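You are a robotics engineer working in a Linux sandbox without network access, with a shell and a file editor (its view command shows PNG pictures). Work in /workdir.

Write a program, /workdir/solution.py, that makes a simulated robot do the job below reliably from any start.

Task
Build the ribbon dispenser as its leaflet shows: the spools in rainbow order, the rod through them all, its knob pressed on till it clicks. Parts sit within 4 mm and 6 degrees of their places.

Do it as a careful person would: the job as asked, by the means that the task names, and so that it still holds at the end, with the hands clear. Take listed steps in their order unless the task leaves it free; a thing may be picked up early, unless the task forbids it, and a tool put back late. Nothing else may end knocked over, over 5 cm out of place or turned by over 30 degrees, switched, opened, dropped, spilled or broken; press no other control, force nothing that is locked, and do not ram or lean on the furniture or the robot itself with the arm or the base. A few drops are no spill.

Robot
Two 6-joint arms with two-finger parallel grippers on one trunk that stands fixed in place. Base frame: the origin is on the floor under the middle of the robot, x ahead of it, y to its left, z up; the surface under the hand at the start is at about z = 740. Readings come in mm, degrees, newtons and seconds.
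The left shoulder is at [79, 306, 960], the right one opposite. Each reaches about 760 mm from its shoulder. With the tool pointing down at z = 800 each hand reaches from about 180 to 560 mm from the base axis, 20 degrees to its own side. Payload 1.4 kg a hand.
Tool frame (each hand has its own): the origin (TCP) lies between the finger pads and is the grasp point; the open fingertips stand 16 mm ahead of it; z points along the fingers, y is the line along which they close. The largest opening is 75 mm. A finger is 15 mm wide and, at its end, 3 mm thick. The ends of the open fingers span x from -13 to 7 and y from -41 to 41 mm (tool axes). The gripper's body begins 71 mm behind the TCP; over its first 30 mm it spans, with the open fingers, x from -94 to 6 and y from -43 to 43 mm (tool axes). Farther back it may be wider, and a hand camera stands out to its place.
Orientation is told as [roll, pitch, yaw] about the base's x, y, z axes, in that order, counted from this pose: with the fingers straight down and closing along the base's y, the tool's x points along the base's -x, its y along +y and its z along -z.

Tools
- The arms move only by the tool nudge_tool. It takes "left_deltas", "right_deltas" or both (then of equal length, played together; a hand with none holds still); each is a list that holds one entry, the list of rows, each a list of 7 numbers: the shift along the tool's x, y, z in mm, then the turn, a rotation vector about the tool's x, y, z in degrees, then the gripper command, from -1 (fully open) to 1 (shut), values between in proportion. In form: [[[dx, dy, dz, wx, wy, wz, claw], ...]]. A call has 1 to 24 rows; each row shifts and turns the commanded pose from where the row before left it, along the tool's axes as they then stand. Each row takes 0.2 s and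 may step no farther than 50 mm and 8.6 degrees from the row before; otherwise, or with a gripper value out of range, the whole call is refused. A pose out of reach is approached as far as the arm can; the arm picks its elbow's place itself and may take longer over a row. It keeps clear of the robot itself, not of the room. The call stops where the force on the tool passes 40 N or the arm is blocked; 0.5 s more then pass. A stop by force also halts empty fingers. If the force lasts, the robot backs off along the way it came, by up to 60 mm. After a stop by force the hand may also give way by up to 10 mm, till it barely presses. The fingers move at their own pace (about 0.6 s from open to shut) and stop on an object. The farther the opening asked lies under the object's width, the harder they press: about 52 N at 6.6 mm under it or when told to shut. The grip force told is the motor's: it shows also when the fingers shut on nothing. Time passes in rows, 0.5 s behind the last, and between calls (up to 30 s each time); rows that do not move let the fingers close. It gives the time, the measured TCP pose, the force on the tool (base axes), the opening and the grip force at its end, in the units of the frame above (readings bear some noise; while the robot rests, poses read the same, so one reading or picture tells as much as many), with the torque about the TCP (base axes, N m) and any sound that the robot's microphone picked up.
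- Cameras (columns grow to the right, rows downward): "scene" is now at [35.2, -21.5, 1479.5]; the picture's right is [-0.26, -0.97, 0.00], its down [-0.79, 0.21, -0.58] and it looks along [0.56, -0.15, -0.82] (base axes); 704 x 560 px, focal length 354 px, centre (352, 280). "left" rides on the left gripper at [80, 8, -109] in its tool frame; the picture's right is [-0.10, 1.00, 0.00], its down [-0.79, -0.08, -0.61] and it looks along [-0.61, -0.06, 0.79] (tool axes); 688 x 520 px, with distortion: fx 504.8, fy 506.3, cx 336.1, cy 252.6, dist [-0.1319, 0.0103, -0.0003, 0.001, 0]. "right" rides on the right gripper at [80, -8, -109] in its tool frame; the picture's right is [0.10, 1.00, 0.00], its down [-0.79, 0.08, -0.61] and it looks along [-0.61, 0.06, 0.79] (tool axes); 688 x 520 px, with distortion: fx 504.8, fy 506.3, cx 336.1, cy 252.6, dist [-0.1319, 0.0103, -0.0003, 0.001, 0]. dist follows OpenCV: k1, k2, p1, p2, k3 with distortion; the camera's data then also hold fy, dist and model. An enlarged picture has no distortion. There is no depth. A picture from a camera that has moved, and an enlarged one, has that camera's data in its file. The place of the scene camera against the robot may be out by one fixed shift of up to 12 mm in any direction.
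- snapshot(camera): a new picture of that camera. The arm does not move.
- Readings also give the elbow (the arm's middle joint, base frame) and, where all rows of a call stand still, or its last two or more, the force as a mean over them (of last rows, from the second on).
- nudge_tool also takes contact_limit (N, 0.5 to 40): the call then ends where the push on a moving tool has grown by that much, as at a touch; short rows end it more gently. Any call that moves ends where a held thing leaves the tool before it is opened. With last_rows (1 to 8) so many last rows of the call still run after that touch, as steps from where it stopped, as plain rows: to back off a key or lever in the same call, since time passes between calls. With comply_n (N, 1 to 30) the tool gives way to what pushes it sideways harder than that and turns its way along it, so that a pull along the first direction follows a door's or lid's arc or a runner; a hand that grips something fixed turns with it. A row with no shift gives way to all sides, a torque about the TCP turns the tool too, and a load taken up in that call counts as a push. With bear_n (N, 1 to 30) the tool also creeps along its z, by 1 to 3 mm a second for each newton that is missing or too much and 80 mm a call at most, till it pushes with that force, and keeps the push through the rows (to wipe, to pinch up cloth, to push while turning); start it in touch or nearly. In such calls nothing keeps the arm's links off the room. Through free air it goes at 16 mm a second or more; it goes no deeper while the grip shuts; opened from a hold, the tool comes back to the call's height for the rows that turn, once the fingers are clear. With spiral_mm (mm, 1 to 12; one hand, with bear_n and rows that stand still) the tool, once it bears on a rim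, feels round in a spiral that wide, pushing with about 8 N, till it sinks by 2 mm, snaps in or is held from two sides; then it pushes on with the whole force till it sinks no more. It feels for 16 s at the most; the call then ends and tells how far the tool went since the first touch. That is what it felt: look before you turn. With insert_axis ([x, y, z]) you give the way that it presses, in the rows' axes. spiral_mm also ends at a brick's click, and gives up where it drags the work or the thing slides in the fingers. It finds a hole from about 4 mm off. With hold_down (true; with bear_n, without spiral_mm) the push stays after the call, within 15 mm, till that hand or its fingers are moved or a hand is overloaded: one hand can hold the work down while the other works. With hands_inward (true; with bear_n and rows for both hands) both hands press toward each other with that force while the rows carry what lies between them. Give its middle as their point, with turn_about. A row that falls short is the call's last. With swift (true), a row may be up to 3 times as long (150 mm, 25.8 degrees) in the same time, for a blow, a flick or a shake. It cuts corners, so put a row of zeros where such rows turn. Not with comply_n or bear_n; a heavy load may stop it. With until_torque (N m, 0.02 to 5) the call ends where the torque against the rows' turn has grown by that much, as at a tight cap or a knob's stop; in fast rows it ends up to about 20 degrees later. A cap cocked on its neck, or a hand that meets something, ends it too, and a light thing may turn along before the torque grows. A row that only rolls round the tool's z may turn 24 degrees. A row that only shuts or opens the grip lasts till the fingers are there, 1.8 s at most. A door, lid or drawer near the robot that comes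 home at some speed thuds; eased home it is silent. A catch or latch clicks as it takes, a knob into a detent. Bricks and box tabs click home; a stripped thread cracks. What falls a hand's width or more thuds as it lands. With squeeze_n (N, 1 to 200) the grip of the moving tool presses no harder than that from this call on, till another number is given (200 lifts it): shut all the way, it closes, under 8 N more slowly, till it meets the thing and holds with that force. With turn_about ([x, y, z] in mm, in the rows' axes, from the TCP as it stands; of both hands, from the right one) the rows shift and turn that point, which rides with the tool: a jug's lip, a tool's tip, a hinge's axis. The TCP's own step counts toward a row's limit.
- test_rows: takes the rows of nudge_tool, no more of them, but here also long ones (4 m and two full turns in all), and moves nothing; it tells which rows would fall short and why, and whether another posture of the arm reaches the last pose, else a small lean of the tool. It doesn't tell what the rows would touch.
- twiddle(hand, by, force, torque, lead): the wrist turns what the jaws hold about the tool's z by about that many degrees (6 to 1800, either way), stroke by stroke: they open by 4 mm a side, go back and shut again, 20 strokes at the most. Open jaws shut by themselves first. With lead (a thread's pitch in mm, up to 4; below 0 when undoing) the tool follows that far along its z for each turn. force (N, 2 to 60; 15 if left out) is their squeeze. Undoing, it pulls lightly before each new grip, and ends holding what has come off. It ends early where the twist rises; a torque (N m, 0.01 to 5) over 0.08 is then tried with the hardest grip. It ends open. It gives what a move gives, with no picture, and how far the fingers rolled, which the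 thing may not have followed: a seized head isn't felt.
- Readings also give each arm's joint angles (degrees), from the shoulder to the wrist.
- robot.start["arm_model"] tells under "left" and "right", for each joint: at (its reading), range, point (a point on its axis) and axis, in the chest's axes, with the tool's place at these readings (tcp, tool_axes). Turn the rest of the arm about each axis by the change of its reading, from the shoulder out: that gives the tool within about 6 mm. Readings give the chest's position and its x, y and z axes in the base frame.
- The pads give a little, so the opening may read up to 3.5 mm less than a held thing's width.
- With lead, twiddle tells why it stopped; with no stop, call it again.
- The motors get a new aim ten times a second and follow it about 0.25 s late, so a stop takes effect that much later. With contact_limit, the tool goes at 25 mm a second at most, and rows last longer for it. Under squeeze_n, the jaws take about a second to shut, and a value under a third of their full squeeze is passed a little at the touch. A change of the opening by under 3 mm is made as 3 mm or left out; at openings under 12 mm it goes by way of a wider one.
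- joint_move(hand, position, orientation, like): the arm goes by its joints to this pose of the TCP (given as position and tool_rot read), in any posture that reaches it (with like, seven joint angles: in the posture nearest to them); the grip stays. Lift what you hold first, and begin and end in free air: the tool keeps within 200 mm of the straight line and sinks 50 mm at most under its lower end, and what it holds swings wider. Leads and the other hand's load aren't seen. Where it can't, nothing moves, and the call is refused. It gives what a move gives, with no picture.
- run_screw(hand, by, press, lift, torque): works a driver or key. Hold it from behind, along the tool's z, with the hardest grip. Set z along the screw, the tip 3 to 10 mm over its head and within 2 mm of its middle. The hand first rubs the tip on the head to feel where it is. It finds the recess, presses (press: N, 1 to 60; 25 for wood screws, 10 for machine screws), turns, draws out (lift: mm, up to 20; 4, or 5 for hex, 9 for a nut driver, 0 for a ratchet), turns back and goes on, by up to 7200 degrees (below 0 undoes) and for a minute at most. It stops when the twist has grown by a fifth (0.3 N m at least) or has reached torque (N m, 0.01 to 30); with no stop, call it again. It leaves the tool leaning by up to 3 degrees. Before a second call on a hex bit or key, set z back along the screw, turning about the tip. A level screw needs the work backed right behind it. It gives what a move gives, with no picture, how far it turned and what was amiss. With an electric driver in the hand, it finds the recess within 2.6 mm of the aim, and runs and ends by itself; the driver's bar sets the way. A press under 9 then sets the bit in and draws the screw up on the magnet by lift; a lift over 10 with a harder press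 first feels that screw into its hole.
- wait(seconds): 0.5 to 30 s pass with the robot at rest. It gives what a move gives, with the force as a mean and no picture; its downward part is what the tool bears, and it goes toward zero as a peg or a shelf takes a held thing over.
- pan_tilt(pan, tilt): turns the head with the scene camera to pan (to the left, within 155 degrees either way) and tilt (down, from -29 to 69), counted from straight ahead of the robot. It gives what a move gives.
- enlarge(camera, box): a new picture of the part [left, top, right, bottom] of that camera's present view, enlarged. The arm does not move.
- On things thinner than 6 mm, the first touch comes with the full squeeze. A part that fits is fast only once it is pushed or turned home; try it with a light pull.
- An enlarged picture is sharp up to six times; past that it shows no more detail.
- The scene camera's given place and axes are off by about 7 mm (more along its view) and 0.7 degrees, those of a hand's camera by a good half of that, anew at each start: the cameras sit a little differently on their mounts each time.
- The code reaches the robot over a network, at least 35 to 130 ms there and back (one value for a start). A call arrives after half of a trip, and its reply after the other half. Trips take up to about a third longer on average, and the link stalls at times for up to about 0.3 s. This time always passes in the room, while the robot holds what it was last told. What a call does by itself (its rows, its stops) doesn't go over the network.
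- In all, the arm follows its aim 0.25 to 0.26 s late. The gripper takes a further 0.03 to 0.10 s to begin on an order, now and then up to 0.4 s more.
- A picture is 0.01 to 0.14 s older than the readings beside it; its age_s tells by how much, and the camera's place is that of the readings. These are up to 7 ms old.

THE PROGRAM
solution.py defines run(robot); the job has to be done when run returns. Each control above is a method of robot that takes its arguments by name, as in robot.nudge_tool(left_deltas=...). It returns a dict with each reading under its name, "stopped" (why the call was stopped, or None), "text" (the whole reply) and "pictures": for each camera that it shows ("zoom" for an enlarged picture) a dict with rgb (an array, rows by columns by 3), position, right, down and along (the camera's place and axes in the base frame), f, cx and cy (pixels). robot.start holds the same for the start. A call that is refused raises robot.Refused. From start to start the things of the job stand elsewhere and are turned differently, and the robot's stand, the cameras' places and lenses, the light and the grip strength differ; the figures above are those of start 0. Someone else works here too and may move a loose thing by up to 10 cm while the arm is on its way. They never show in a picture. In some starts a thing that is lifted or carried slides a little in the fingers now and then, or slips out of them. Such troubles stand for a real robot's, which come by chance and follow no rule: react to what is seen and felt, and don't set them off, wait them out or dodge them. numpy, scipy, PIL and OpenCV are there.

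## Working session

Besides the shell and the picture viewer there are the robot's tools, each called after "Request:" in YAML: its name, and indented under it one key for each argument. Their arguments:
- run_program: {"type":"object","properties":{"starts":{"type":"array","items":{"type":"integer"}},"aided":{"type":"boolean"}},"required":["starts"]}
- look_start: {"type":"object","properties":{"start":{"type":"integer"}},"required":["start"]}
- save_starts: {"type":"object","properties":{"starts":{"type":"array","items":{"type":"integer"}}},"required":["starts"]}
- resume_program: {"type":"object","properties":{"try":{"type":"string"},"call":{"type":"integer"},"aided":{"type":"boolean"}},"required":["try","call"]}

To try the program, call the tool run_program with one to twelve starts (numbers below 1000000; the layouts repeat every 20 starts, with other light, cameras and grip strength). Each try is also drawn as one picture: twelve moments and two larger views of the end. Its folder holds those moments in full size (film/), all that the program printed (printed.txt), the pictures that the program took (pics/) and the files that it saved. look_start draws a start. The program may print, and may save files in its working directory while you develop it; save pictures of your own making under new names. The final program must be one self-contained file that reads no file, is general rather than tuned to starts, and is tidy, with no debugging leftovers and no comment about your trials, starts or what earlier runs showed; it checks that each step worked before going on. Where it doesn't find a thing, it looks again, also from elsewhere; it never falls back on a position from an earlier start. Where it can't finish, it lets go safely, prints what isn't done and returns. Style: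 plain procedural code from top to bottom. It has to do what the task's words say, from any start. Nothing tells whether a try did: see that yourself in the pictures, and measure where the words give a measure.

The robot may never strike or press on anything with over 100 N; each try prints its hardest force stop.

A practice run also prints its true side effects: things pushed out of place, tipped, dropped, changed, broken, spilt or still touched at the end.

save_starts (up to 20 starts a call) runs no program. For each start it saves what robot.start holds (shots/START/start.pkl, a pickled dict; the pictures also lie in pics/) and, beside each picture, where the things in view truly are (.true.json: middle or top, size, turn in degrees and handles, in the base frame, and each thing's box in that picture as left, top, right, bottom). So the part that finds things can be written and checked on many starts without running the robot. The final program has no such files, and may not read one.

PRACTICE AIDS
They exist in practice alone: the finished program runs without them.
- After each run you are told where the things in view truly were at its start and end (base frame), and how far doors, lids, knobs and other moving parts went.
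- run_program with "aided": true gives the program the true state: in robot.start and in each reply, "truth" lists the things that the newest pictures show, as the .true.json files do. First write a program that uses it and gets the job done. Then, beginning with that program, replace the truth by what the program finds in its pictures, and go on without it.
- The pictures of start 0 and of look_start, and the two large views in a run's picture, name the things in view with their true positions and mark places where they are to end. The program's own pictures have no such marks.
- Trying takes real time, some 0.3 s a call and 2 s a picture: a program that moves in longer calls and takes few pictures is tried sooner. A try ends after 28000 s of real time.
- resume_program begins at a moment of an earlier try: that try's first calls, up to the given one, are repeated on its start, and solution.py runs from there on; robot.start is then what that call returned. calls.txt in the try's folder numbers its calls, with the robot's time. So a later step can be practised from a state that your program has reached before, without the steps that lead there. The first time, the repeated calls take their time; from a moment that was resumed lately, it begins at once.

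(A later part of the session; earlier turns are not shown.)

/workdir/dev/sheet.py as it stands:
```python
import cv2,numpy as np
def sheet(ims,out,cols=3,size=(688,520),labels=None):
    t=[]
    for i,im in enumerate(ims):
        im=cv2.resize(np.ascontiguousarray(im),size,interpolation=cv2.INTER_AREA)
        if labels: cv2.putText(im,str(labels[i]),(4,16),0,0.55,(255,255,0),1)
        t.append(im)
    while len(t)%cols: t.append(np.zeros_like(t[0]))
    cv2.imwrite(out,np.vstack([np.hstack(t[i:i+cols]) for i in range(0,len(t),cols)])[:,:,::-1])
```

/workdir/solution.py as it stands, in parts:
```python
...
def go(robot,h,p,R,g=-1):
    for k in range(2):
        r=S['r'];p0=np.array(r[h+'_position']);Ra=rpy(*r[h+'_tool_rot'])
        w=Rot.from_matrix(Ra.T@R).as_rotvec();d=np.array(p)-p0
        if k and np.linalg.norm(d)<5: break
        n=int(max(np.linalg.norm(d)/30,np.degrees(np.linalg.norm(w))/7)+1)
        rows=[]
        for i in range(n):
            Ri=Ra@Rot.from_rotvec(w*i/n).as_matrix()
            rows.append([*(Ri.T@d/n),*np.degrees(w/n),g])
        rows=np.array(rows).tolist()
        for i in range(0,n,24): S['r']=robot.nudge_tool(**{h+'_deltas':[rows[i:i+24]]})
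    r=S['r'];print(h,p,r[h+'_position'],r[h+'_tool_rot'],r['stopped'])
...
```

View /workdir/pics/a.png

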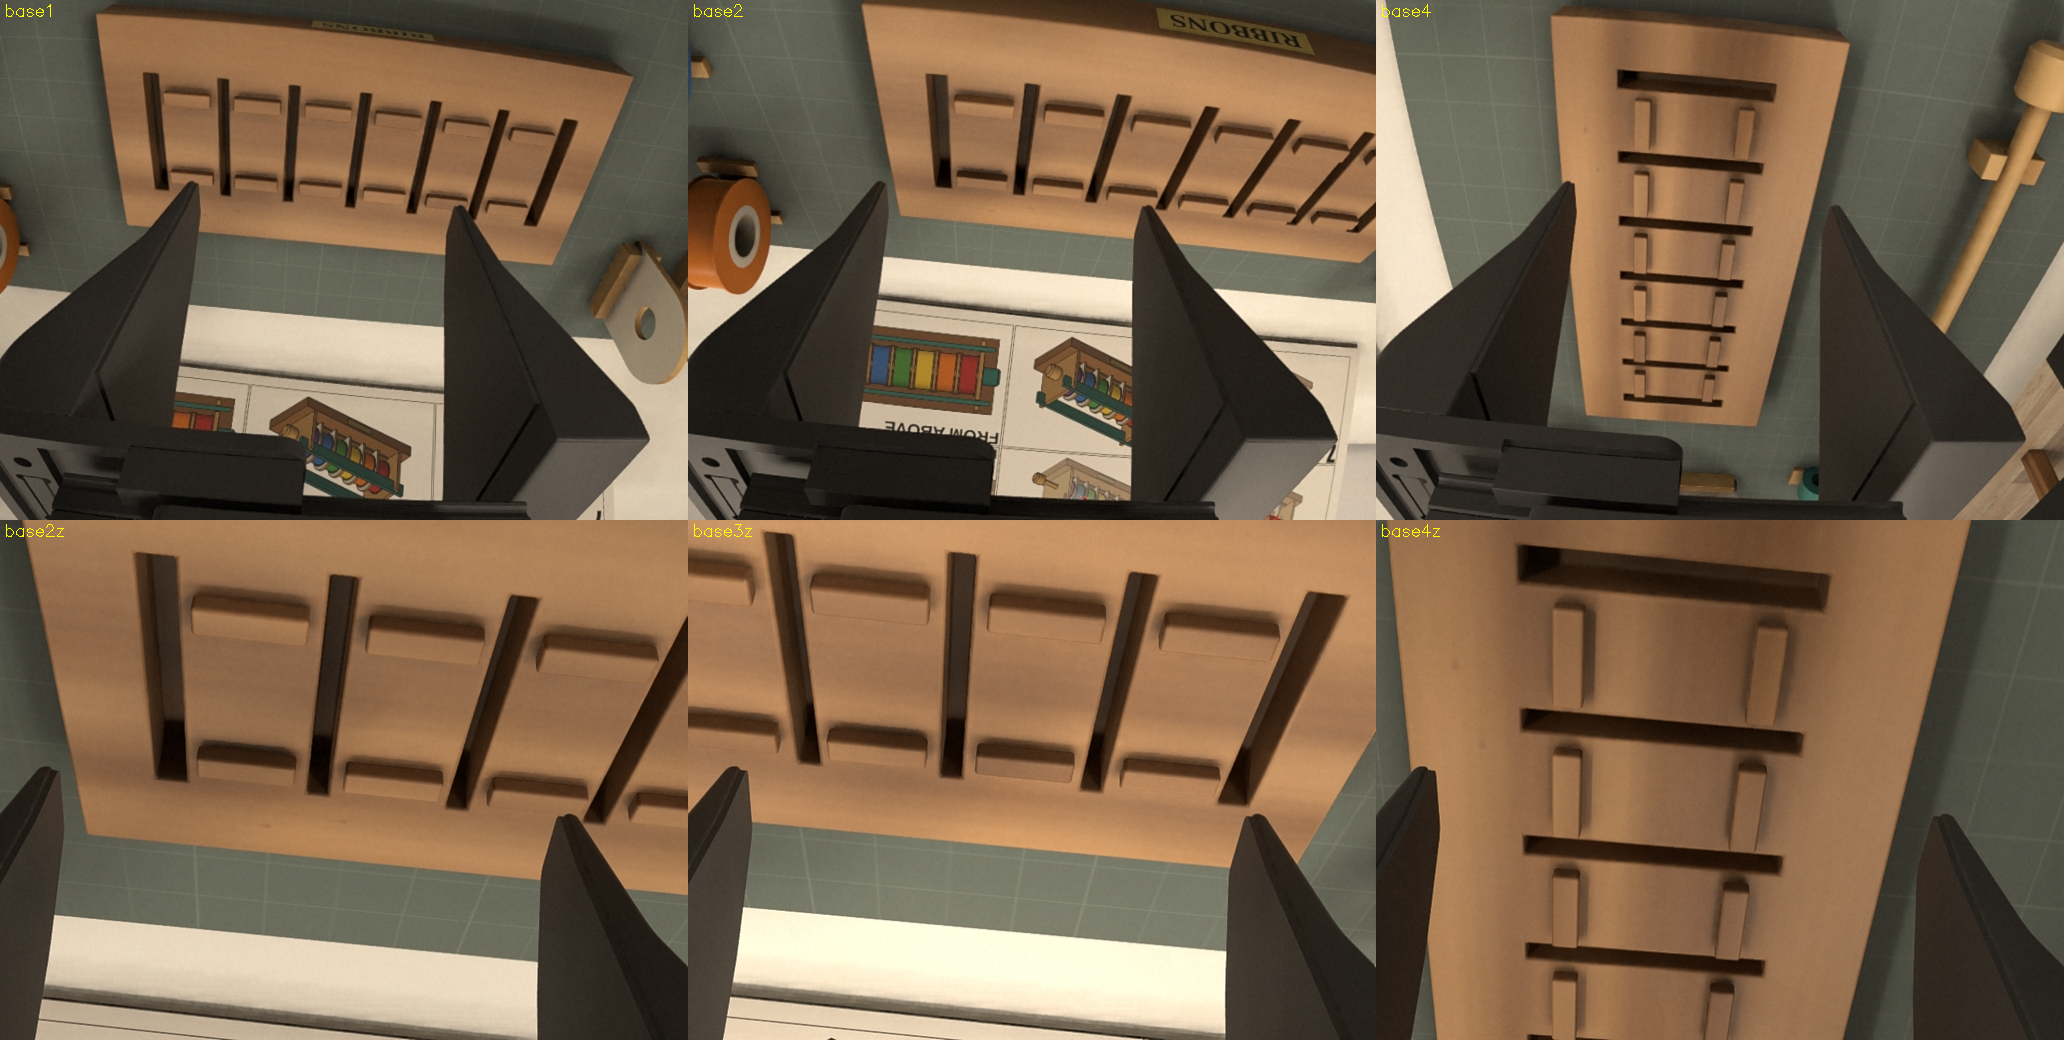

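View /workdir/pics/b.png

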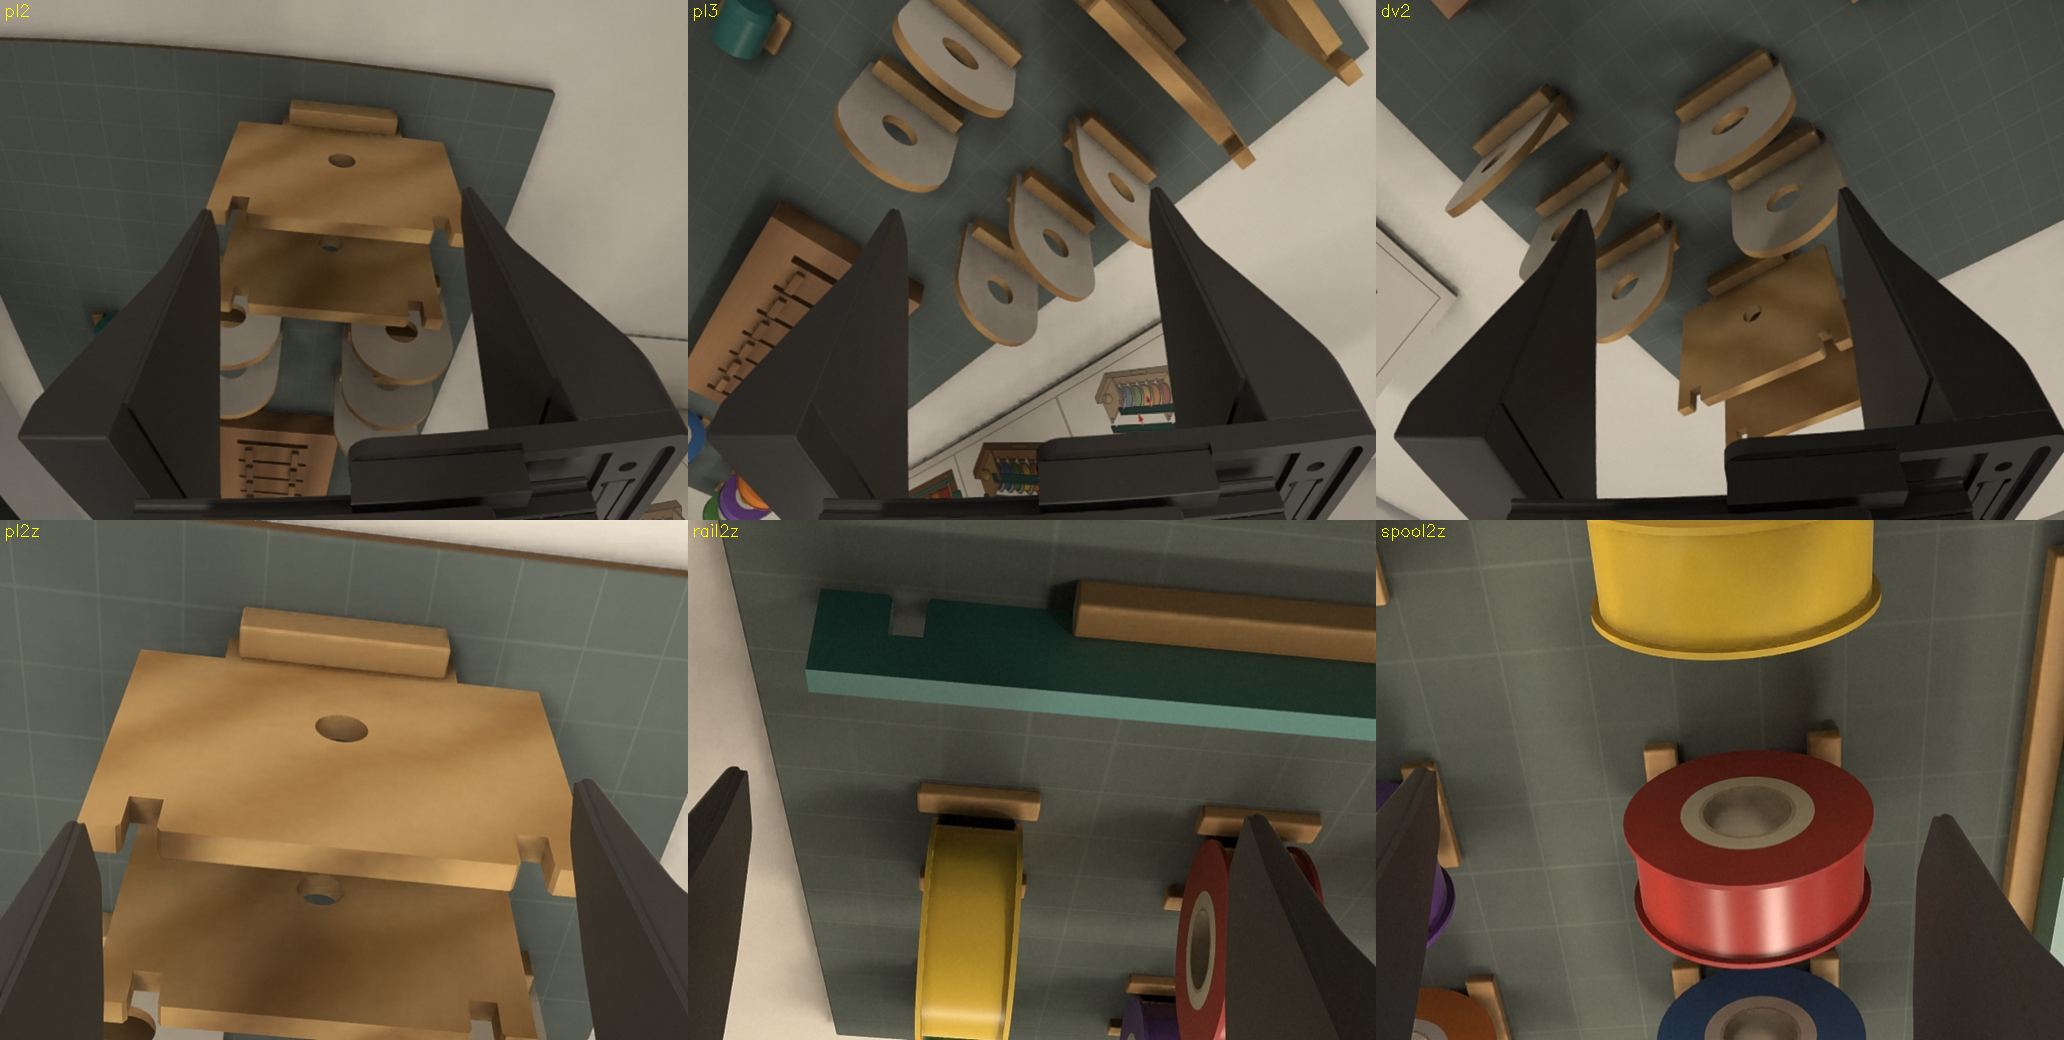

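```bash
mkdir -p /workdir/src; cd /workdir/src; cat > a_geom.py <<'EOF'
import cv2
import numpy as np
from scipy.spatial import ConvexHull
from scipy.spatial.transform import Rotation

# ---------------------------------------------------------------- poses (4 x 4 matrices, mm)

X, Y, Z = np.eye(3)
DOWN = np.diag([-1.0, 1.0, -1.0, 1.0])


def shift(x=0.0, y=0.0, z=0.0):
    T = np.eye(4)
    T[:3, 3] = x, y, z
    return T


def turn(axis, degrees):
    T = np.eye(4)
    T[:3, :3] = cv2.Rodrigues(np.radians(degrees) * np.asarray(axis, float))[0]
    return T


def inv(T):
    U = np.eye(4)
    U[:3, :3] = T[:3, :3].T
    U[:3, 3] = -T[:3, :3].T @ T[:3, 3]
    return U


def apply(T, points):
    return np.asarray(points, float) @ T[:3, :3].T + T[:3, 3]


def twist(step):
    """The pose for a shift (mm) and a rotation vector (degrees)."""
    return shift(*step[:3]) @ turn(step[3:], 1.0)


def untwist(T):
    return np.r_[T[:3, 3], Rotation.from_matrix(T[:3, :3]).as_rotvec(degrees=True)]


def offset(A, B):
    """The shift and turn that take pose A to pose B, along the axes that both are given in."""
    return np.r_[B[:3, 3] - A[:3, 3], untwist(B @ inv(A))[3:]]


def moved(T, step):
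    """Pose T shifted, and turned about its own origin, along the axes that it is given in."""
    U = turn(step[3:], 1.0) @ T
    U[:3, 3] = T[:3, 3] + step[:3]
    return U


def norm(v):
    return float(np.linalg.norm(v))
EOF
cat > b_shapes.py <<'EOF'


# ---------------------------------------------------------------- shapes: edges to look for, solids that hide them

def new_shape():
    return {"points": np.zeros((0, 3)), "tangents": np.zeros((0, 3)), "line": np.zeros(0, bool),
            "drums": [], "solids": []}


def add_edge(shape, a, b, step=2.0, line=False):
    a, b = np.array(a, float), np.array(b, float)
    count = max(1, round(norm(b - a) / step))
    along = np.linspace(0, 1, count + 2)[1:-1, None]
    shape["points"] = np.vstack([shape["points"], a + along * (b - a)])
    shape["tangents"] = np.vstack([shape["tangents"], np.tile((b - a) / norm(b - a), (count, 1))])
    shape["line"] = np.r_[shape["line"], np.full(count, line)]


def add_loop(shape, corners, step=2.0):
    for a, b in zip(corners, np.roll(corners, -1, axis=0)):
        add_edge(shape, a, b, step)


def add_solid(shape, corners):
    corners = np.array(corners, float)
    planes = np.unique(ConvexHull(corners).equations.round(5), axis=0)
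    middle = (corners.min(0) + corners.max(0)) / 2
    shape["solids"].append((planes, middle, np.linalg.norm(corners - middle, axis=1).max(), corners))


def box_corners(xs, ys, zs):
    return [(x, y, z) for x in xs for y in ys for z in zs]


def rectangle(xs, ys, z):
    return np.array([(xs[0], ys[0], z), (xs[1], ys[0], z), (xs[1], ys[1], z), (xs[0], ys[1], z)], float)


def arc(radius, y, z=0.0, first=0.0, last=360.0, step=2.0):
    """Points of a circle round an axis that runs along y at height z."""
    count = max(12, round(np.radians(last - first) * radius / step))
    angles = np.radians(np.linspace(first, last, count + 1))
    return np.c_[radius * np.cos(angles), np.full(count + 1, y), z + radius * np.sin(angles)]


def add_ring(shape, radius, y, z=0.0):
    add_loop(shape, arc(radius, y, z)[:-1], 4.0)


def add_drum(shape, radius, y0, y1, rims=True):
    shape["drums"].append((radius, y0, y1))
    add_solid(shape, np.vstack([arc(radius, y, step=radius / 4)[:-1] for y in (y0, y1)]))
    for y in (y0, y1) if rims else ():
        add_ring(shape, radius, y)


def add_sheet(shape, outline, across):
    """The edges of a flat part: its outline on both faces, and the short edges at its corners."""
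    outline, across = np.array(outline, float), np.array(across, float)
    for side in (-0.5, 0.5):
        add_loop(shape, outline + side * across)
    for before, corner, after in zip(np.roll(outline, 1, 0), outline, np.roll(outline, -1, 0)):
        if (corner - before) @ (after - corner) < 0.5 * norm(corner - before) * norm(after - corner):
            add_edge(shape, corner - across / 2, corner + across / 2, 1.0)
EOF
cat > d_vision.py <<'EOF'


# ---------------------------------------------------------------- pictures and edge fitting

def make_view(picture):
    """A picture without distortion, with its pinhole data and the camera's pose as the robot tells it."""
    rgb = picture["rgb"].astype(np.float32)
    f, cx, cy = picture["f"], picture["cx"] - 0.5, picture["cy"] - 0.5
    valid = np.ones(rgb.shape[:2], np.uint8)
    if "dist" in picture:
        lens = np.array([[f, 0, cx], [0, picture["fy"], cy], [0, 0, 1]])
        cx, cy = cx + 30, cy + 20
        maps = cv2.initUndistortRectifyMap(lens, np.array(picture["dist"]), None,
                                           np.array([[f, 0, cx], [0, f, cy], [0, 0, 1]]),
                                           (rgb.shape[1] + 60, rgb.shape[0] + 40), cv2.CV_32FC1)
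        rgb = cv2.remap(rgb, *maps, cv2.INTER_CUBIC, borderMode=cv2.BORDER_REPLICATE)
        valid = cv2.remap(valid, *maps, cv2.INTER_NEAREST)
    valid = cv2.erode(valid, np.ones((9, 9), np.uint8), borderValue=0)
    told = shift(*picture["position"])
    told[:3, :3] = Rotation.from_matrix(np.c_[picture["right"], picture["down"], picture["along"]]).as_matrix()
    rgb = cv2.GaussianBlur(rgb, (0, 0), 0.7)
    return {"rgb": rgb, "tone": np.log(np.maximum(rgb, 0) + 25), "valid": valid, "f": f, "centre": np.array([cx, cy]),
            "told": told, "pose": told.copy()}


def project(view, points):
    """Pixels of points that are given in the camera's frame."""
    return view["f"] * points[..., :2] / np.maximum(points[..., 2:], 1e-3) + view["centre"]


def pixel_values(image, pixels):
    """The image at the nearest pixels; zero outside of it."""
    u, v = np.rint(np.clip(pixels[..., 0], -1, 9999)).astype(int), np.rint(np.clip(pixels[..., 1], -1, 9999)).astype(int)
    inside = (u >= 0) & (v >= 0) & (u < image.shape[1]) & (v < image.shape[0])
    values = image[np.where(inside, v, 0), np.where(inside, u, 0)]
    values[~inside] = 0
    return values


def hidden(eye, points, things):
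    """Which points a solid of these things hides from the eye."""
    result = np.zeros(len(points), bool)
    for thing in things:
        back = inv(thing["pose"])
        start = apply(back, eye)
        rays = apply(back, points) - start
        length = np.linalg.norm(rays, axis=1)
        rays /= length[:, None]
        for planes, middle, radius, _ in thing["shape"]["solids"]:
            along = rays @ (middle - start)
            near = np.flatnonzero((norm(middle - start) ** 2 - along ** 2 < radius ** 2) & (along < length + radius) & ~result)
            if len(near):
                slope = rays[near] @ planes[:, :3].T
                reach = -(planes[:, :3] @ start + planes[:, 3] + 0.04) / np.where(np.abs(slope) < 1e-9, 1e-9, slope)
                enter = np.where(slope <= -1e-9, reach, 0).max(1)
                leave = np.where(slope > -1e-9, reach, 1e9).min(1)
                result[near] = (enter < leave) & (enter < length[near] - 0.2)
    return result


def thing_edges(thing, eye):
    """Points along a thing's edges and along the outlines of its round parts, with their directions."""
    shape = thing["shape"]
    points, tangents, line = [shape["points"]], [shape["tangents"]], [shape["line"]]
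    x, _, z = apply(inv(thing["pose"]), eye)
    for radius, y0, y1 in shape["drums"]:
        if np.hypot(x, z) > radius:
            ys = np.linspace(y0, y1, round((y1 - y0) / 2) + 2)[1:-1]
            for angle in np.arctan2(z, x) + np.array([-1, 1]) * np.arccos(radius / np.hypot(x, z)):
                points.append(radius * np.array([np.cos(angle), 0, np.sin(angle)]) + ys[:, None] * Y)
                tangents.append(np.tile(Y, (len(ys), 1)))
                line.append(np.zeros(len(ys), bool))
    return apply(thing["pose"], np.vstack(points)), np.vstack(tangents) @ thing["pose"][:3, :3].T, np.concatenate(line)


def visible_edges(view, things, others=(), margin=0):
    """The edges of these things that the view should show."""
    eye = view["pose"][:3, 3]
    points, tangents, line = (np.concatenate(c) for c in zip(*[thing_edges(thing, eye) for thing in things]))
    local = apply(inv(view["pose"]), points)
    pixels = project(view, local)
    size = np.array(view["valid"].shape[::-1])
    keep = (local[:, 2] > 25) & np.all((pixels > -margin) & (pixels < size + margin), axis=1)
    keep &= np.abs(np.sum(tangents * (points - eye), axis=1)) < 0.97 * np.linalg.norm(local, axis=1)
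    keep[keep] = ~hidden(eye, points[keep], [*things, *others])
    return points[keep], tangents[keep], line[keep]


def edge_pixels(view, points, tangents):
    """Pixels of edge points and the unit normals of the edges in the picture."""
    back = inv(view["pose"])
    pixels = project(view, apply(back, points))
    along = project(view, apply(back, points + 0.1 * tangents)) - pixels
    along /= np.linalg.norm(along, axis=1, keepdims=True) + 1e-12
    return pixels, np.c_[-along[:, 1], along[:, 0]]


def find_edges(view, pixels, normals, line, reach):
    """Up to four edges (or bright lines) across each pixel's normal: their distances and their strengths."""
    steps = np.arange(-reach - 3, reach + 4)
    along = np.c_[normals[:, 1], -normals[:, 0]] * np.where(line, 2.5, 0.8)[:, None]
    profile = 0
    for side in range(-2, 3):
        where = ((pixels + side * along)[:, None] + steps[:, None] * normals[:, None]).astype(np.float32)
        profile = profile + cv2.remap(view["tone"], where, None, cv2.INTER_LINEAR, borderMode=cv2.BORDER_REPLICATE) / 5
    step = np.linalg.norm(profile[:, 3:-1] - profile[:, 1:-3], axis=2) / 0.07
    grey = profile.mean(2)
    ridge = np.minimum(grey[:, 2:-2] - grey[:, :-4], grey[:, 2:-2] - grey[:, 4:])
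    crest = (grey[:, 2:-2] - (grey[:, :-4] + grey[:, 4:]) / 2) / 0.015
    response = np.where(line[:, None], crest, step)
    before, here, after = response[:, :-2], response[:, 1:-1], response[:, 2:]
    peak = (here >= before) & (here > after) & (here > 0.6) & (~line[:, None] | (ridge[:, 1:-1] > 0))
    place = steps[3:-3] + 0.5 * (before - after) / np.minimum(before - 2 * here + after, -1e-6)
    strength = np.where(peak, here, 0)
    best = np.argsort(-strength, axis=1)[:, :4]
    strength = np.take_along_axis(strength, best, 1)
    strength *= strength > 0.25 * strength[:, :1]
    strength *= pixel_values(view["valid"], pixels)[:, None]
    return np.where(strength > 0, np.take_along_axis(place, best, 1), 1e3), strength
EOF
cat > ../dev/lib.py <<'EOF'
import glob,pickle,json,sys,time
for f in sorted(glob.glob('/workdir/src/[a-y]_*.py')): exec(compile(open(f).read(),f,'exec'))
from sheet import sheet
np.set_printoptions(precision=2,suppress=True,linewidth=200)
def overlay(view,things,others=(),scale=1,col=(0,255,0),im=None):
    if im is None: im=cv2.resize(np.clip(view['rgb'],0,255).astype(np.uint8),None,fx=scale,fy=scale,interpolation=cv2.INTER_CUBIC)
    p,t,l=visible_edges(view,things,others)
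    px,n=edge_pixels(view,p,t)
    for (u,v),ll in zip((px+.5)*scale-.5,l): cv2.circle(im,(int(u*16),int(v*16)),10,(255,0,255) if ll else col,-1,cv2.LINE_AA,4)
    return im
EOF
cd ../dev; cat > t1.py <<'EOF'
from lib import *
L=pickle.load(open('d4.pkl','rb'))
# bird's-eye view of the mat from the wide scene zoom
v=make_view(L[-1][2]);print(v['rgb'].shape,v['f'])
xs=np.arange(600,150,-.5);ys=np.arange(320,-560,-.5)
P=np.stack(np.broadcast_arrays(xs[:,None],ys[None],746.),-1)
px=project(v,apply(inv(v['pose']),P)).astype(np.float32)
im=cv2.remap(v['rgb'],px,None,cv2.INTER_CUBIC)
im=np.clip((im-30)*2.2,0,255).astype(np.uint8)
for x in range(200,600,50): cv2.putText(im,str(x),(0,int((600-x)*2)),0,.5,(255,0,0))
for y in range(-550,320,50): cv2.putText(im,'|'+str(y),(int((320-y)*2),890),0,.5,(255,0,0))
cv2.imwrite('../pics/a.png',im[:,:,::-1])
EOF
python3 t1.py
```

```text
(560, 704, 3) 638.2
```

View /workdir/pics/a.png

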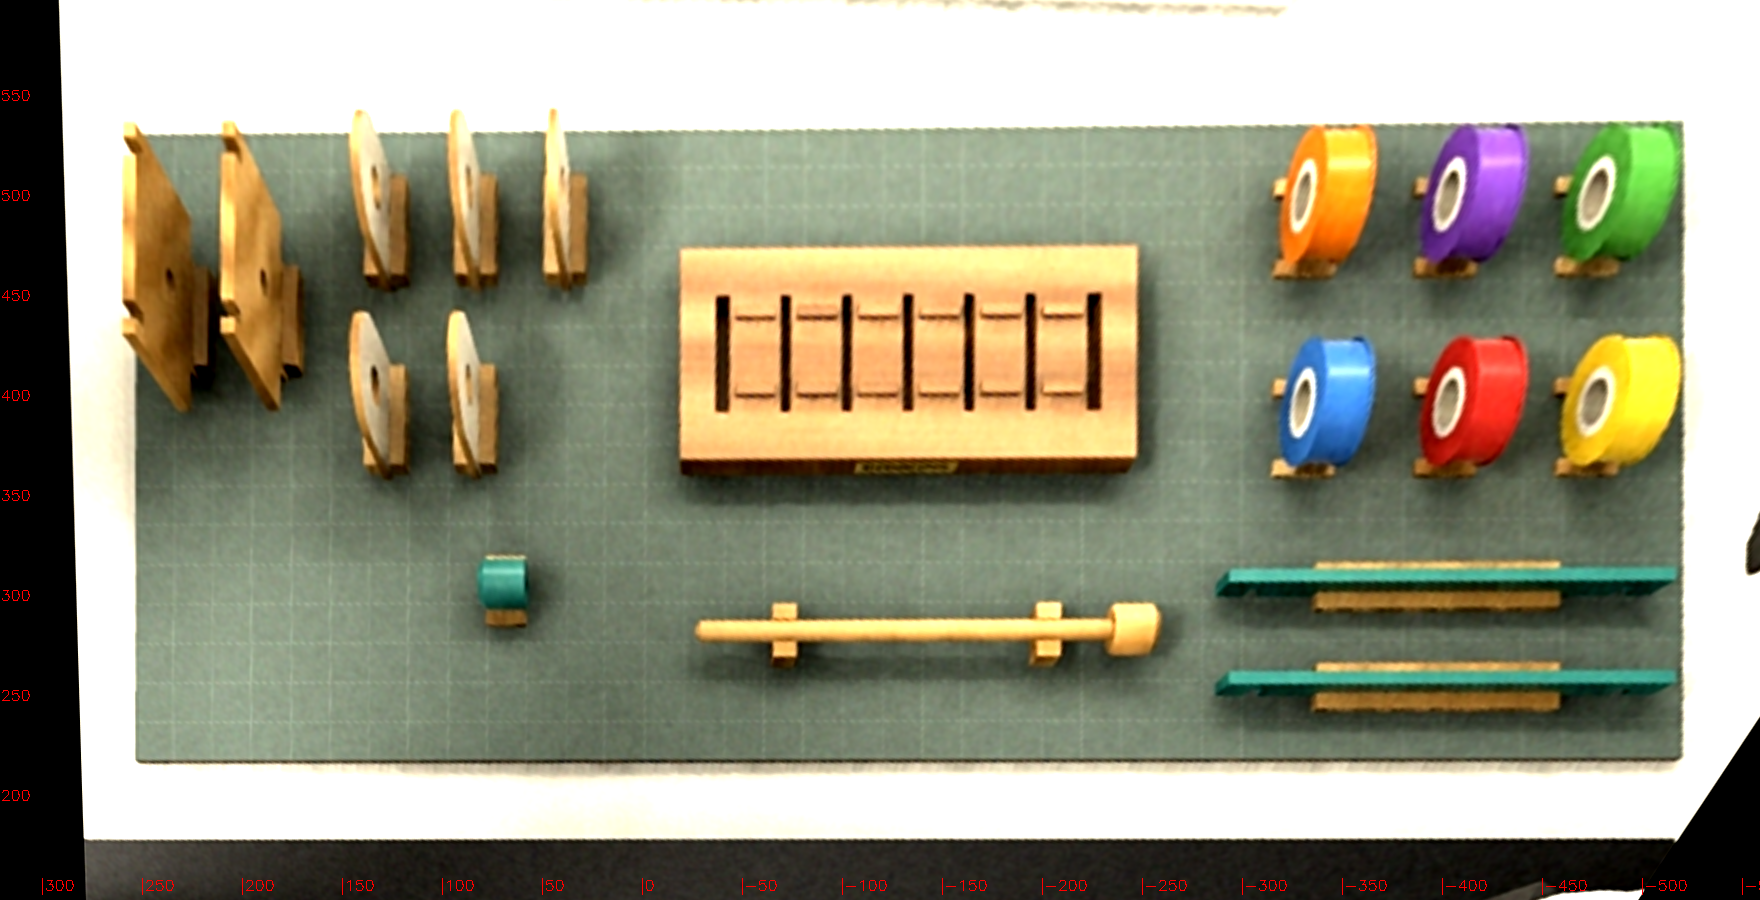

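```bash
cd /workdir/src; cat >> d_vision.py <<'EOF'


def edge_slopes(view, points, normals, pose, is_camera):
    """How far edge pixels move along their normals for small steps of a pose along its own axes."""
    back = inv(view["pose"])
    local = apply(back, points)
    pull = np.c_[normals, -np.sum(normals * local[:, :2], axis=1) / local[:, 2]] * view["f"] / local[:, 2:]
    if is_camera:
        pull = -pull
    pull = pull @ (back @ pose)[:3, :3]
    return np.c_[pull, np.radians(np.cross(apply(inv(pose), points), pull))]


def settle_fit(slopes, places, weight, stiffness, astray, scales):
    """The robust least-squares step that lays predicted edges on found ones, held back by a prior."""
    step = np.zeros(len(astray))
    for scale in scales:
        gaps = places - (slopes @ step)[:, None]
        nearest = np.abs(gaps).argmin(1)[:, None]
        gap, place = np.take_along_axis(gaps, nearest, 1)[:, 0], np.take_along_axis(places, nearest, 1)[:, 0]
        trust = weight * np.exp(-0.5 * np.minimum(gap / scale, 9) ** 2) * (np.abs(gap) < 4 * scale) / max(scale, 1) ** 2
        information = (slopes.T * trust) @ slopes
        step = np.linalg.solve(information + stiffness, (slopes.T * trust) @ place - stiffness @ astray)
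    return step, gap, information


def stiffness_of(sigma):
    sigma = np.asarray(sigma, float)
    return np.diag(sigma ** -2.0) if sigma.ndim == 1 else np.linalg.inv(sigma)


def fit(views, subject, things, others, sigma, prior=None, reaches=(10, 5, 3)):
    """Refine the pose of a view or of a thing from the edges of the things; tell how well they match."""
    prior = subject["pose"] if prior is None else prior
    stiffness = stiffness_of(sigma)
    result = {"match": 0.0, "count": 0, "score": 0.0, "information": np.zeros((6, 6))}
    for reach in reaches:
        parts = []
        for view in views:
            points, tangents, line = visible_edges(view, things, [*others, *view.get("cover", [])])
            pixels, normals = edge_pixels(view, points, tangents)
            keep = pixel_values(view["valid"], pixels) > 0
            if keep.any():
                places, _ = find_edges(view, pixels[keep], normals[keep], line[keep], reach)
                parts.append((edge_slopes(view, points[keep], normals[keep], subject["pose"], subject is view), places, line[keep]))
        if not parts:
            return result
        slopes, places, line = (np.concatenate(c) for c in zip(*parts))
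        step, gap, information = settle_fit(slopes, places, np.where(line, 0.3, 1.0), stiffness,
                                            untwist(inv(prior) @ subject["pose"]), np.geomspace(reach / 2, 0.8, 8))
        subject["pose"] = subject["pose"] @ twist(step)
        hit = np.exp(-0.5 * np.minimum(np.abs(gap), 9) ** 2)
        weight = np.where(line, 0.3, 1.0)
        result = {"match": float(hit @ weight / weight.sum()), "count": float(weight.sum()), "score": float(hit @ weight),
                  "information": information}
    return result


def edge_maps(view):
    """Half-size maps of how edge-like the picture is across each of eight directions."""
    if "maps" not in view:
        tone = cv2.resize(view["tone"], None, fx=0.5, fy=0.5, interpolation=cv2.INTER_AREA)
        du, dv = cv2.Sobel(tone, -1, 1, 0) / 4, cv2.Sobel(tone, -1, 0, 1) / 4
        uu, vv, uv = (du * du).sum(2), (dv * dv).sum(2), (du * dv).sum(2)
        size, direction = np.sqrt(uu + vv), np.arctan2(2 * uv, uu - vv) / 2
        size = size / (size + 0.2) * (size > 0.7 * cv2.dilate(size, np.ones((3, 3), np.uint8)))
        size *= cv2.resize(view["valid"], size.shape[::-1], interpolation=cv2.INTER_NEAREST)
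        maps = [size * np.cos(direction - k * np.pi / 8) ** 12 for k in range(8)]
        view["maps"] = np.array([cv2.GaussianBlur(cv2.dilate(m, np.ones((2, 2), np.uint8)), (0, 0), 1.0) for m in maps], np.float32)
    return view["maps"]


def best_slide(view, pixels, normals, reach):
    """The slide in the picture, within reach, that lays these edge pixels best on edges; and its score."""
    half = int(reach / 2)
    pad = 2 * half + 1
    if view.get("padded", (None,))[0] != pad:
        view["padded"] = pad, np.pad(edge_maps(view), ((0, 0), (pad, pad), (pad, pad)))
    windows = np.lib.stride_tricks.sliding_window_view(view["padded"][1], (pad, pad), axis=(1, 2))
    u, v = (np.clip(np.rint(pixels[:, k] / 2) + pad - half, 0, windows.shape[2 - k] - 1).astype(int) for k in (0, 1))
    total = windows[np.rint(np.arctan2(normals[:, 1], normals[:, 0]) * 8 / np.pi).astype(int) % 8, v, u].mean(0)
    row, column = np.unravel_index(total.argmax(), total.shape)
    return 2.0 * np.array([column - half, row - half]), float(total.max())


def search(view, subject, things, others, sigma, reach, tries=60, keep=5):
    """Like fit, for a pose that is known only roughly: many guesses are slid over the picture first."""
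    prior, stiffness, is_camera = subject["pose"], stiffness_of(sigma), subject is view
    points, tangents, line = visible_edges(view, things, [*others, *view.get("cover", [])], reach / 2)
    stride = np.count_nonzero(~line) // 300 + 1
    points, tangents = points[~line][::stride], tangents[~line][::stride]
    guesses = [(0.0, prior)]
    spread = np.linalg.cholesky(np.linalg.inv(stiffness))
    for draw in np.random.default_rng(0).normal(size=(tries if len(points) > 10 else 0, 6)):
        pose, carry, slide, score = prior @ twist(spread @ draw), np.eye(4), None, 0.0
        wanted = edge_pixels(dict(view, pose=prior) if is_camera else view, points, tangents)[0]
        for _ in range(2):
            for _ in range(2):
                subject["pose"], carry = pose, np.eye(4) if is_camera else pose @ inv(prior)
                there = apply(carry, points)
                pixels = project(view, apply(inv(view["pose"]), there))
                slopes = np.array([edge_slopes(view, there, np.tile(n, (len(there), 1)), pose, is_camera).mean(0) for n in np.eye(2)])
                gain = np.linalg.solve(stiffness + slopes.T @ slopes * 4, slopes.T * 4)
                pose = pose @ twist(gain @ (wanted - pixels).mean(0))
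            subject["pose"], carry = pose, np.eye(4) if is_camera else pose @ inv(prior)
            if slide is None:
                pixels, normals = edge_pixels(view, apply(carry, points), tangents @ carry[:3, :3].T)
                slide, score = best_slide(view, pixels, normals, reach)
                wanted = pixels + slide
        guesses.append((score, pose))
    results = []
    for _, pose in [guesses[0], *sorted(guesses[1:], key=lambda guess: -guess[0])[:keep]]:
        subject["pose"] = pose
        results.append((fit([view], subject, things, others, sigma, prior, (16, 10, 5, 3)), subject["pose"]))
    result, subject["pose"] = max(results, key=lambda r: r[0]["score"] * r[0]["match"])
    return result
EOF
cd ../dev; cat > geo.py <<'EOF'
from lib import *
G=dict(bx=52,by=112,bz=16,sx=28.7,sw=2.6,ew=3.6,ey=91,pitch=30,ex=28.7,rx=19,rw=2.5,rh=3,rl=10,
 mx0=-200,mx1=110,my0=-380,my1=385,gx=0,gy=0,gp=20,gq=20,
 pw=48,pt=28,ps=10,nx=37,nw=3.6,nd=8,ph=41,pr=6,dh=41,dr=9,dc=46,
 sr=26,sf=1.5,sb=9,sc=14,rr=5,rhl=20,rc=2,rtc=2,rny=91,rnw=3.6,rnd=8,kr=12,kl=10,kc=2,kb=5,ox=415,oy=-130,kx=305,ky=75,kz=12)
def base_shape(g):
    s=new_shape()
    add_loop(s,rectangle((-g['bx'],g['bx']),(-g['by'],g['by']),g['bz']),3)
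    add_solid(s,box_corners((-g['bx'],g['bx']),(-g['by'],g['by']),(0,g['bz'])))
    for k in range(-3,4):
        y,w,l=(k*g['pitch'],g['sw'],g['sx']) if abs(k)<3 else (np.sign(k)*g['ey'],g['ew'],g['ex'])
        for sg in (-1,1):
            add_edge(s,(-l,y+sg*w,g['bz']),(l,y+sg*w,g['bz']),3);add_edge(s,(sg*l,y-w,g['bz']),(sg*l,y+w,g['bz']),1)
    for k in np.arange(-2.5,3):
        for sg in (-1,1): add_solid(s,box_corners((sg*g['rx']-g['rw'],sg*g['rx']+g['rw']),(k*30-g['rl'],k*30+g['rl']),(g['bz'],g['bz']+g['rh'])))
    return s
def mat_shape(g,grid=True):
    s=new_shape()
    add_loop(s,rectangle((g['mx0'],g['mx1']),(g['my0'],g['my1']),0),6)
    if grid:
        for i in range(-9,6): add_edge(s,(g['gx']+i*g['gp'],-370,0),(g['gx']+i*g['gp'],370,0),8,True)
        for i in range(-18,19): add_edge(s,(-190,g['gy']+i*g['gq'],0),(100,g['gy']+i*g['gq'],0),8,True)
    return s
def plate_shape(g):
    s=new_shape()
    half=[(g['pt'],0),(g['pt'],g['ps']),(g['pw'],g['ps']),(g['pw'],84),(g['nx']+g['nw'],84),(g['nx']+g['nw'],84-g['nd']),(g['nx']-g['nw'],84-g['nd']),(g['nx']-g['nw'],84)]
    add_sheet(s,[(x,0,z) for x,z in half]+[(-x,0,z) for x,z in half[::-1]],6*Y)
    for y in (-3,3): add_ring(s,g['pr'],y,g['ph'])
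    for xs,zs in (((-g['pt'],g['pt']),(0,g['ps']+1)),((-48,48),(g['ps'],84-g['nd'])),((g['nw']-g['nx'],g['nx']-g['nw']),(70,84)),((g['nx']+g['nw'],48),(70,84)),((-48,-g['nx']-g['nw']),(70,84))):
        add_solid(s,box_corners(xs,(-3,3),zs))
    for sg in (-1,1): add_solid(s,box_corners((-26,26),(sg*3.5,sg*12.5),(0,11)))
    return s
def divider_shape(g):
    s=new_shape()
    o=np.vstack([arc(28,0,g['dc'],0,180,4),[(-28,0,0),(28,0,0)]])
    add_sheet(s,o,4*Y);add_solid(s,np.vstack([o-2*Y,o+2*Y]))
    for y in (-2,2): add_ring(s,g['dr'],y,g['dh'])
    for sg in (-1,1): add_solid(s,box_corners((-26,26),(sg*2.5,sg*11.5),(0,11)))
    return s
def spool_shape(g):
    s=new_shape()
    add_drum(s,g['sr'],-11+g['sf'],11-g['sf'],False)
    for sg in (-1,1):
        add_drum(s,28,*sorted((sg*11,sg*(11-g['sf']))));add_ring(s,g['sb'],sg*11);add_ring(s,g['sc'],sg*11)
    return s
def rod_shape(g):
    s=new_shape()
    add_drum(s,g['rr'],-113+g['rhl'],113-g['rtc'],False);add_ring(s,g['rr']-g['rtc']*.7,113)
    add_drum(s,12,-113+g['rc'],-113+g['rhl'])
    return s
def rail_shape(g):
    s=new_shape()
    half=[(g['rny']-g['rnw'],0),(g['rny']-g['rnw'],g['rnd']),(g['rny']+g['rnw'],g['rnd']),(g['rny']+g['rnw'],0),(108,0),(108,20)]
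    add_sheet(s,[(0,y,z) for y,z in half]+[(0,-y,z) for y,z in half[::-1]],6*X)
    for ys,zs in (((-108,108),(g['rnd'],20)),((g['rnw']-g['rny'],g['rny']-g['rnw']),(0,15)),((g['rny']+g['rnw'],108),(0,15)),((-108,-g['rny']-g['rnw']),(0,15))): add_solid(s,box_corners((-3,3),ys,zs))
    for sg in (-1,1): add_solid(s,box_corners((sg*3.5,sg*10),(-61,61),(0,9)))
    return s
def knob_shape(g):
    s=new_shape()
    add_drum(s,g['kr'],-g['kl'],g['kl']-g['kc']);add_ring(s,g['kr']-g['kc'],g['kl']);add_ring(s,g['kb'],-g['kl'])
    return s
def world(g,grid=True):
    T=lambda s,x,y,z:dict(shape=s,pose=shift(x,y,z))
    W=[T(base_shape(g),g['ox'],g['oy'],746),T(mat_shape(g,grid),415,-130,746)]
    s=plate_shape(g);W+=[T(s,445,y,746) for y in (240,195)]
    s=divider_shape(g);W+=[T(s,x,y,746) for x,y in ((490,140),(490,95),(490,50),(395,140),(395,95))]
    s=spool_shape(g);W+=[T(s,x,y,774) for x in (390,490) for y in (-320,-390,-460)]
    W+=[T(rod_shape(g),285,-129,762)]
    s=rail_shape(g);W+=[T(s,x,-385,746) for x in (310,260)]
    W+=[T(knob_shape(g),g['kx'],g['ky'],746+g['kz'])]
    return W
def load4():
    L=pickle.load(open('d4.pkl','rb'));V=[]
    for i,(tag,cam,pic,r) in enumerate(L):
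        v=make_view(pic);v['tag']=tag+str(i);v['cam']=cam;v['r']=r
        if cam!='scene':
            dark=(v['rgb'].max(2)-v['rgb'].min(2)<14)&(v['rgb'].max(2)<80)&(v['rgb'][...,1]<=v['rgb'][...,0]+2)
            dark=cv2.dilate(cv2.morphologyEx(dark.astype(np.uint8),cv2.MORPH_OPEN,np.ones((13,13),np.uint8)),np.ones((11,11),np.uint8))
            v['valid']=v['valid']*(1-dark)
        V.append(v)
    return V
if __name__=='__main__':
    V=load4();W=world(G,False)
    for i,v in enumerate(V):
        t=time.time()
        if v['tag'].rstrip('0123456789').endswith('z'):
            v['pose']=V[j]['pose'];r=fit([v],v,W,[],[2,2,2,.5,.5,.5],reaches=(12,6,3))
        else:
            j=i;r=search(v,v,W,[],[10,10,10,3,3,3],90 if v['cam']!='scene' else 20)
        print(v['tag'],untwist(inv(v['told'])@v['pose']),round(r['match'],2),r['count'],round(time.time()-t,1))
    pickle.dump([v['pose'] for v in V],open('p4.pkl','wb'))
EOF
python3 geo.py
```

```text
base10 [-5.14 -7.99 -2.72 -0.61 -1.2  -0.94] 0.69 702.0 0.9
base1z1 [-5.12 -7.91 -2.72 -0.59 -1.2  -0.98] 0.7 318.0 0.0
base22 [-4.76 -6.97 -5.25 -0.17 -0.94 -1.04] 0.57 759.0 0.8
base2z3 [-4.65 -6.66 -5.37 -0.11 -0.98 -1.03] 0.68 259.0 0.0
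base34 [ -9.64 -14.88  -9.15  -2.34   0.01  -1.28] 0.43 736.0 0.9
base3z5 [ -5.74 -10.22  -5.57  -1.15  -1.29  -1.14] 0.54 291.0 0.0
base46 [13.07 -7.35 -6.23  1.04 -1.14 -1.01] 0.66 686.0 0.8
base4z7 [10.68 -6.47 -5.98  1.11 -0.46 -0.59] 0.74 234.0 0.0
base58 [  0.79 -11.97  -7.18   0.05  -0.96  -1.21] 0.42 1042.0 0.9
base5z9 [  1.81 -10.05  -7.08   0.46  -1.3   -0.99] 0.77 363.0 0.0
spool110 [ 6.   -0.69 -2.81 -0.16 -0.67 -0.7 ] 0.64 1292.0 1.0
spool1z11 [ 5.52  1.36 -2.86  0.35 -0.54 -0.63] 0.64 847.0 0.1
spool212 [ 3.03  2.44 -1.    0.06  0.25 -0.  ] 0.61 1926.0 1.2
spool2z13 [ 2.35  3.09 -1.17  0.34  0.41  0.02] 0.56 570.0 0.0
spool314 [ 4.68 -1.53 -2.85 -0.51 -0.8  -0.69] 0.64 1783.0 1.1
spool3z15 [ 4.68 -1.49 -2.71 -0.48 -0.8  -0.69] 0.57 1051.0 0.1
rail116 [ 6.45  0.7  -2.29  0.11 -0.65 -0.79] 0.64 1576.0 1.2
rail1z17 [ 5.87  1.16 -2.64  0.2  -0.48 -0.71] 0.63 621.0 0.0
rail218 [ 7.34  0.07 -2.42  0.6  -0.53  0.04] 0.69 1202.0 1.0
rail2z19 [ 7.7  -0.07 -2.31  0.53 -0.41 -0.06] 0.68 469.0 0.0
rail320 [ 4.41 -0.4  -2.73  0.09 -0.82 -0.48] 0.61 1248.0 1.0
rail3z21 [ 4.73 -0.36 -2.65  0.11 -0.89 -0.55] 0.73 448.0 0.0
rod122 [ -1.46 -11.27   4.96  -1.42  -0.92  -0.98] 0.37 1090.0 0.9
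rod1z23 [-0.79 -9.89  3.06 -1.1  -0.97 -0.93] 0.36 343.0 0.0
rod224 [-13.69   3.78  -9.49   1.3    0.6   -0.53] 0.38 981.0 0.8
rod2z25 [-7.63 -7.52 -3.59 -0.74 -1.   -1.08] 0.69 385.0 0.0
knob026 [  2.5    7.56 -17.54   4.06  -0.72  -1.8 ] 0.5 375.0 0.8
knob0z27 [  1.28   6.52 -13.97   3.95  -0.41  -1.6 ] 0.46 125.0 0.0
pl128 [ 1.51 -1.57 -5.1  -0.28 -0.12 -2.46] 0.83 1136.0 1.0
pl1z29 [ 2.15 -2.13 -4.6  -0.45 -0.31 -2.56] 0.8 552.0 0.0
pl230 [-3.6  -8.38 -4.28 -2.05  0.92 -1.63] 0.69 1327.0 1.1
pl2z31 [-3.52 -8.1  -4.66 -1.96  0.82 -1.64] 0.57 565.0 0.0
pl332 [ 0.13 -5.47 -5.24 -0.87  0.17 -2.17] 0.75 1592.0 1.1
pl3z33 [ 0.45 -6.05 -5.36 -0.87  0.2  -2.22] 0.83 670.0 0.0
dv134 [ 1.72 -0.82 -4.85  0.44  0.18 -2.12] 0.76 1336.0 0.9
dv1z35 [ 1.4  -1.15 -4.68  0.44  0.27 -2.04] 0.91 699.0 0.0
dv236 [-1.47  2.15 -4.33  0.86  0.81 -1.36] 0.8 1097.0 0.8
dv2z37 [-1.53  1.37 -4.63  0.64  0.86 -1.36] 0.78 633.0 0.0
knob138 [ 1.81 -1.28 -4.38  0.6   0.47 -1.65] 0.66 1081.0 0.9
knob1z39 [ 1.39 -0.3  -4.69  0.91  0.51 -1.83] 0.67 280.0 0.0
knob240 [-3.08 -8.05 -5.03 -0.99  0.67 -1.84] 0.69 744.0 0.9
knob2z41 [-3.01 -8.1  -4.66 -0.97  0.63 -2.17] 0.43 172.0 0.0
scene42 [ 4.79 -8.44 -5.38 -0.32 -1.1   0.49] 0.72 5375.0 1.9
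scenez43 [ 1.05 -8.46 -4.83 -0.33 -0.89  0.41] 0.87 1538.0 0.1
scenez44 [ 6.03 -5.38 -1.57 -0.09 -1.01  0.88] 0.32 657.0 0.0
scenez45 [-0.37 -6.59 -4.58 -0.21 -0.78  0.38] 0.7 2136.0 0.1
scenez46 [ 4.77 -7.18 -5.39 -0.22 -1.13  0.58] 0.65 479.0 0.0
scenez47 [  5.99  -7.06 -11.36  -0.11  -1.28   0.61] 0.68 444.0 0.0
scenez48 [ 0.09 -7.23 -5.04 -0.25 -0.82  0.4 ] 0.8 1195.0 0.1
scenez49 [ 1.54 -7.63 -5.2  -0.25 -0.91  0.43] 0.74 5368.0 0.2
```

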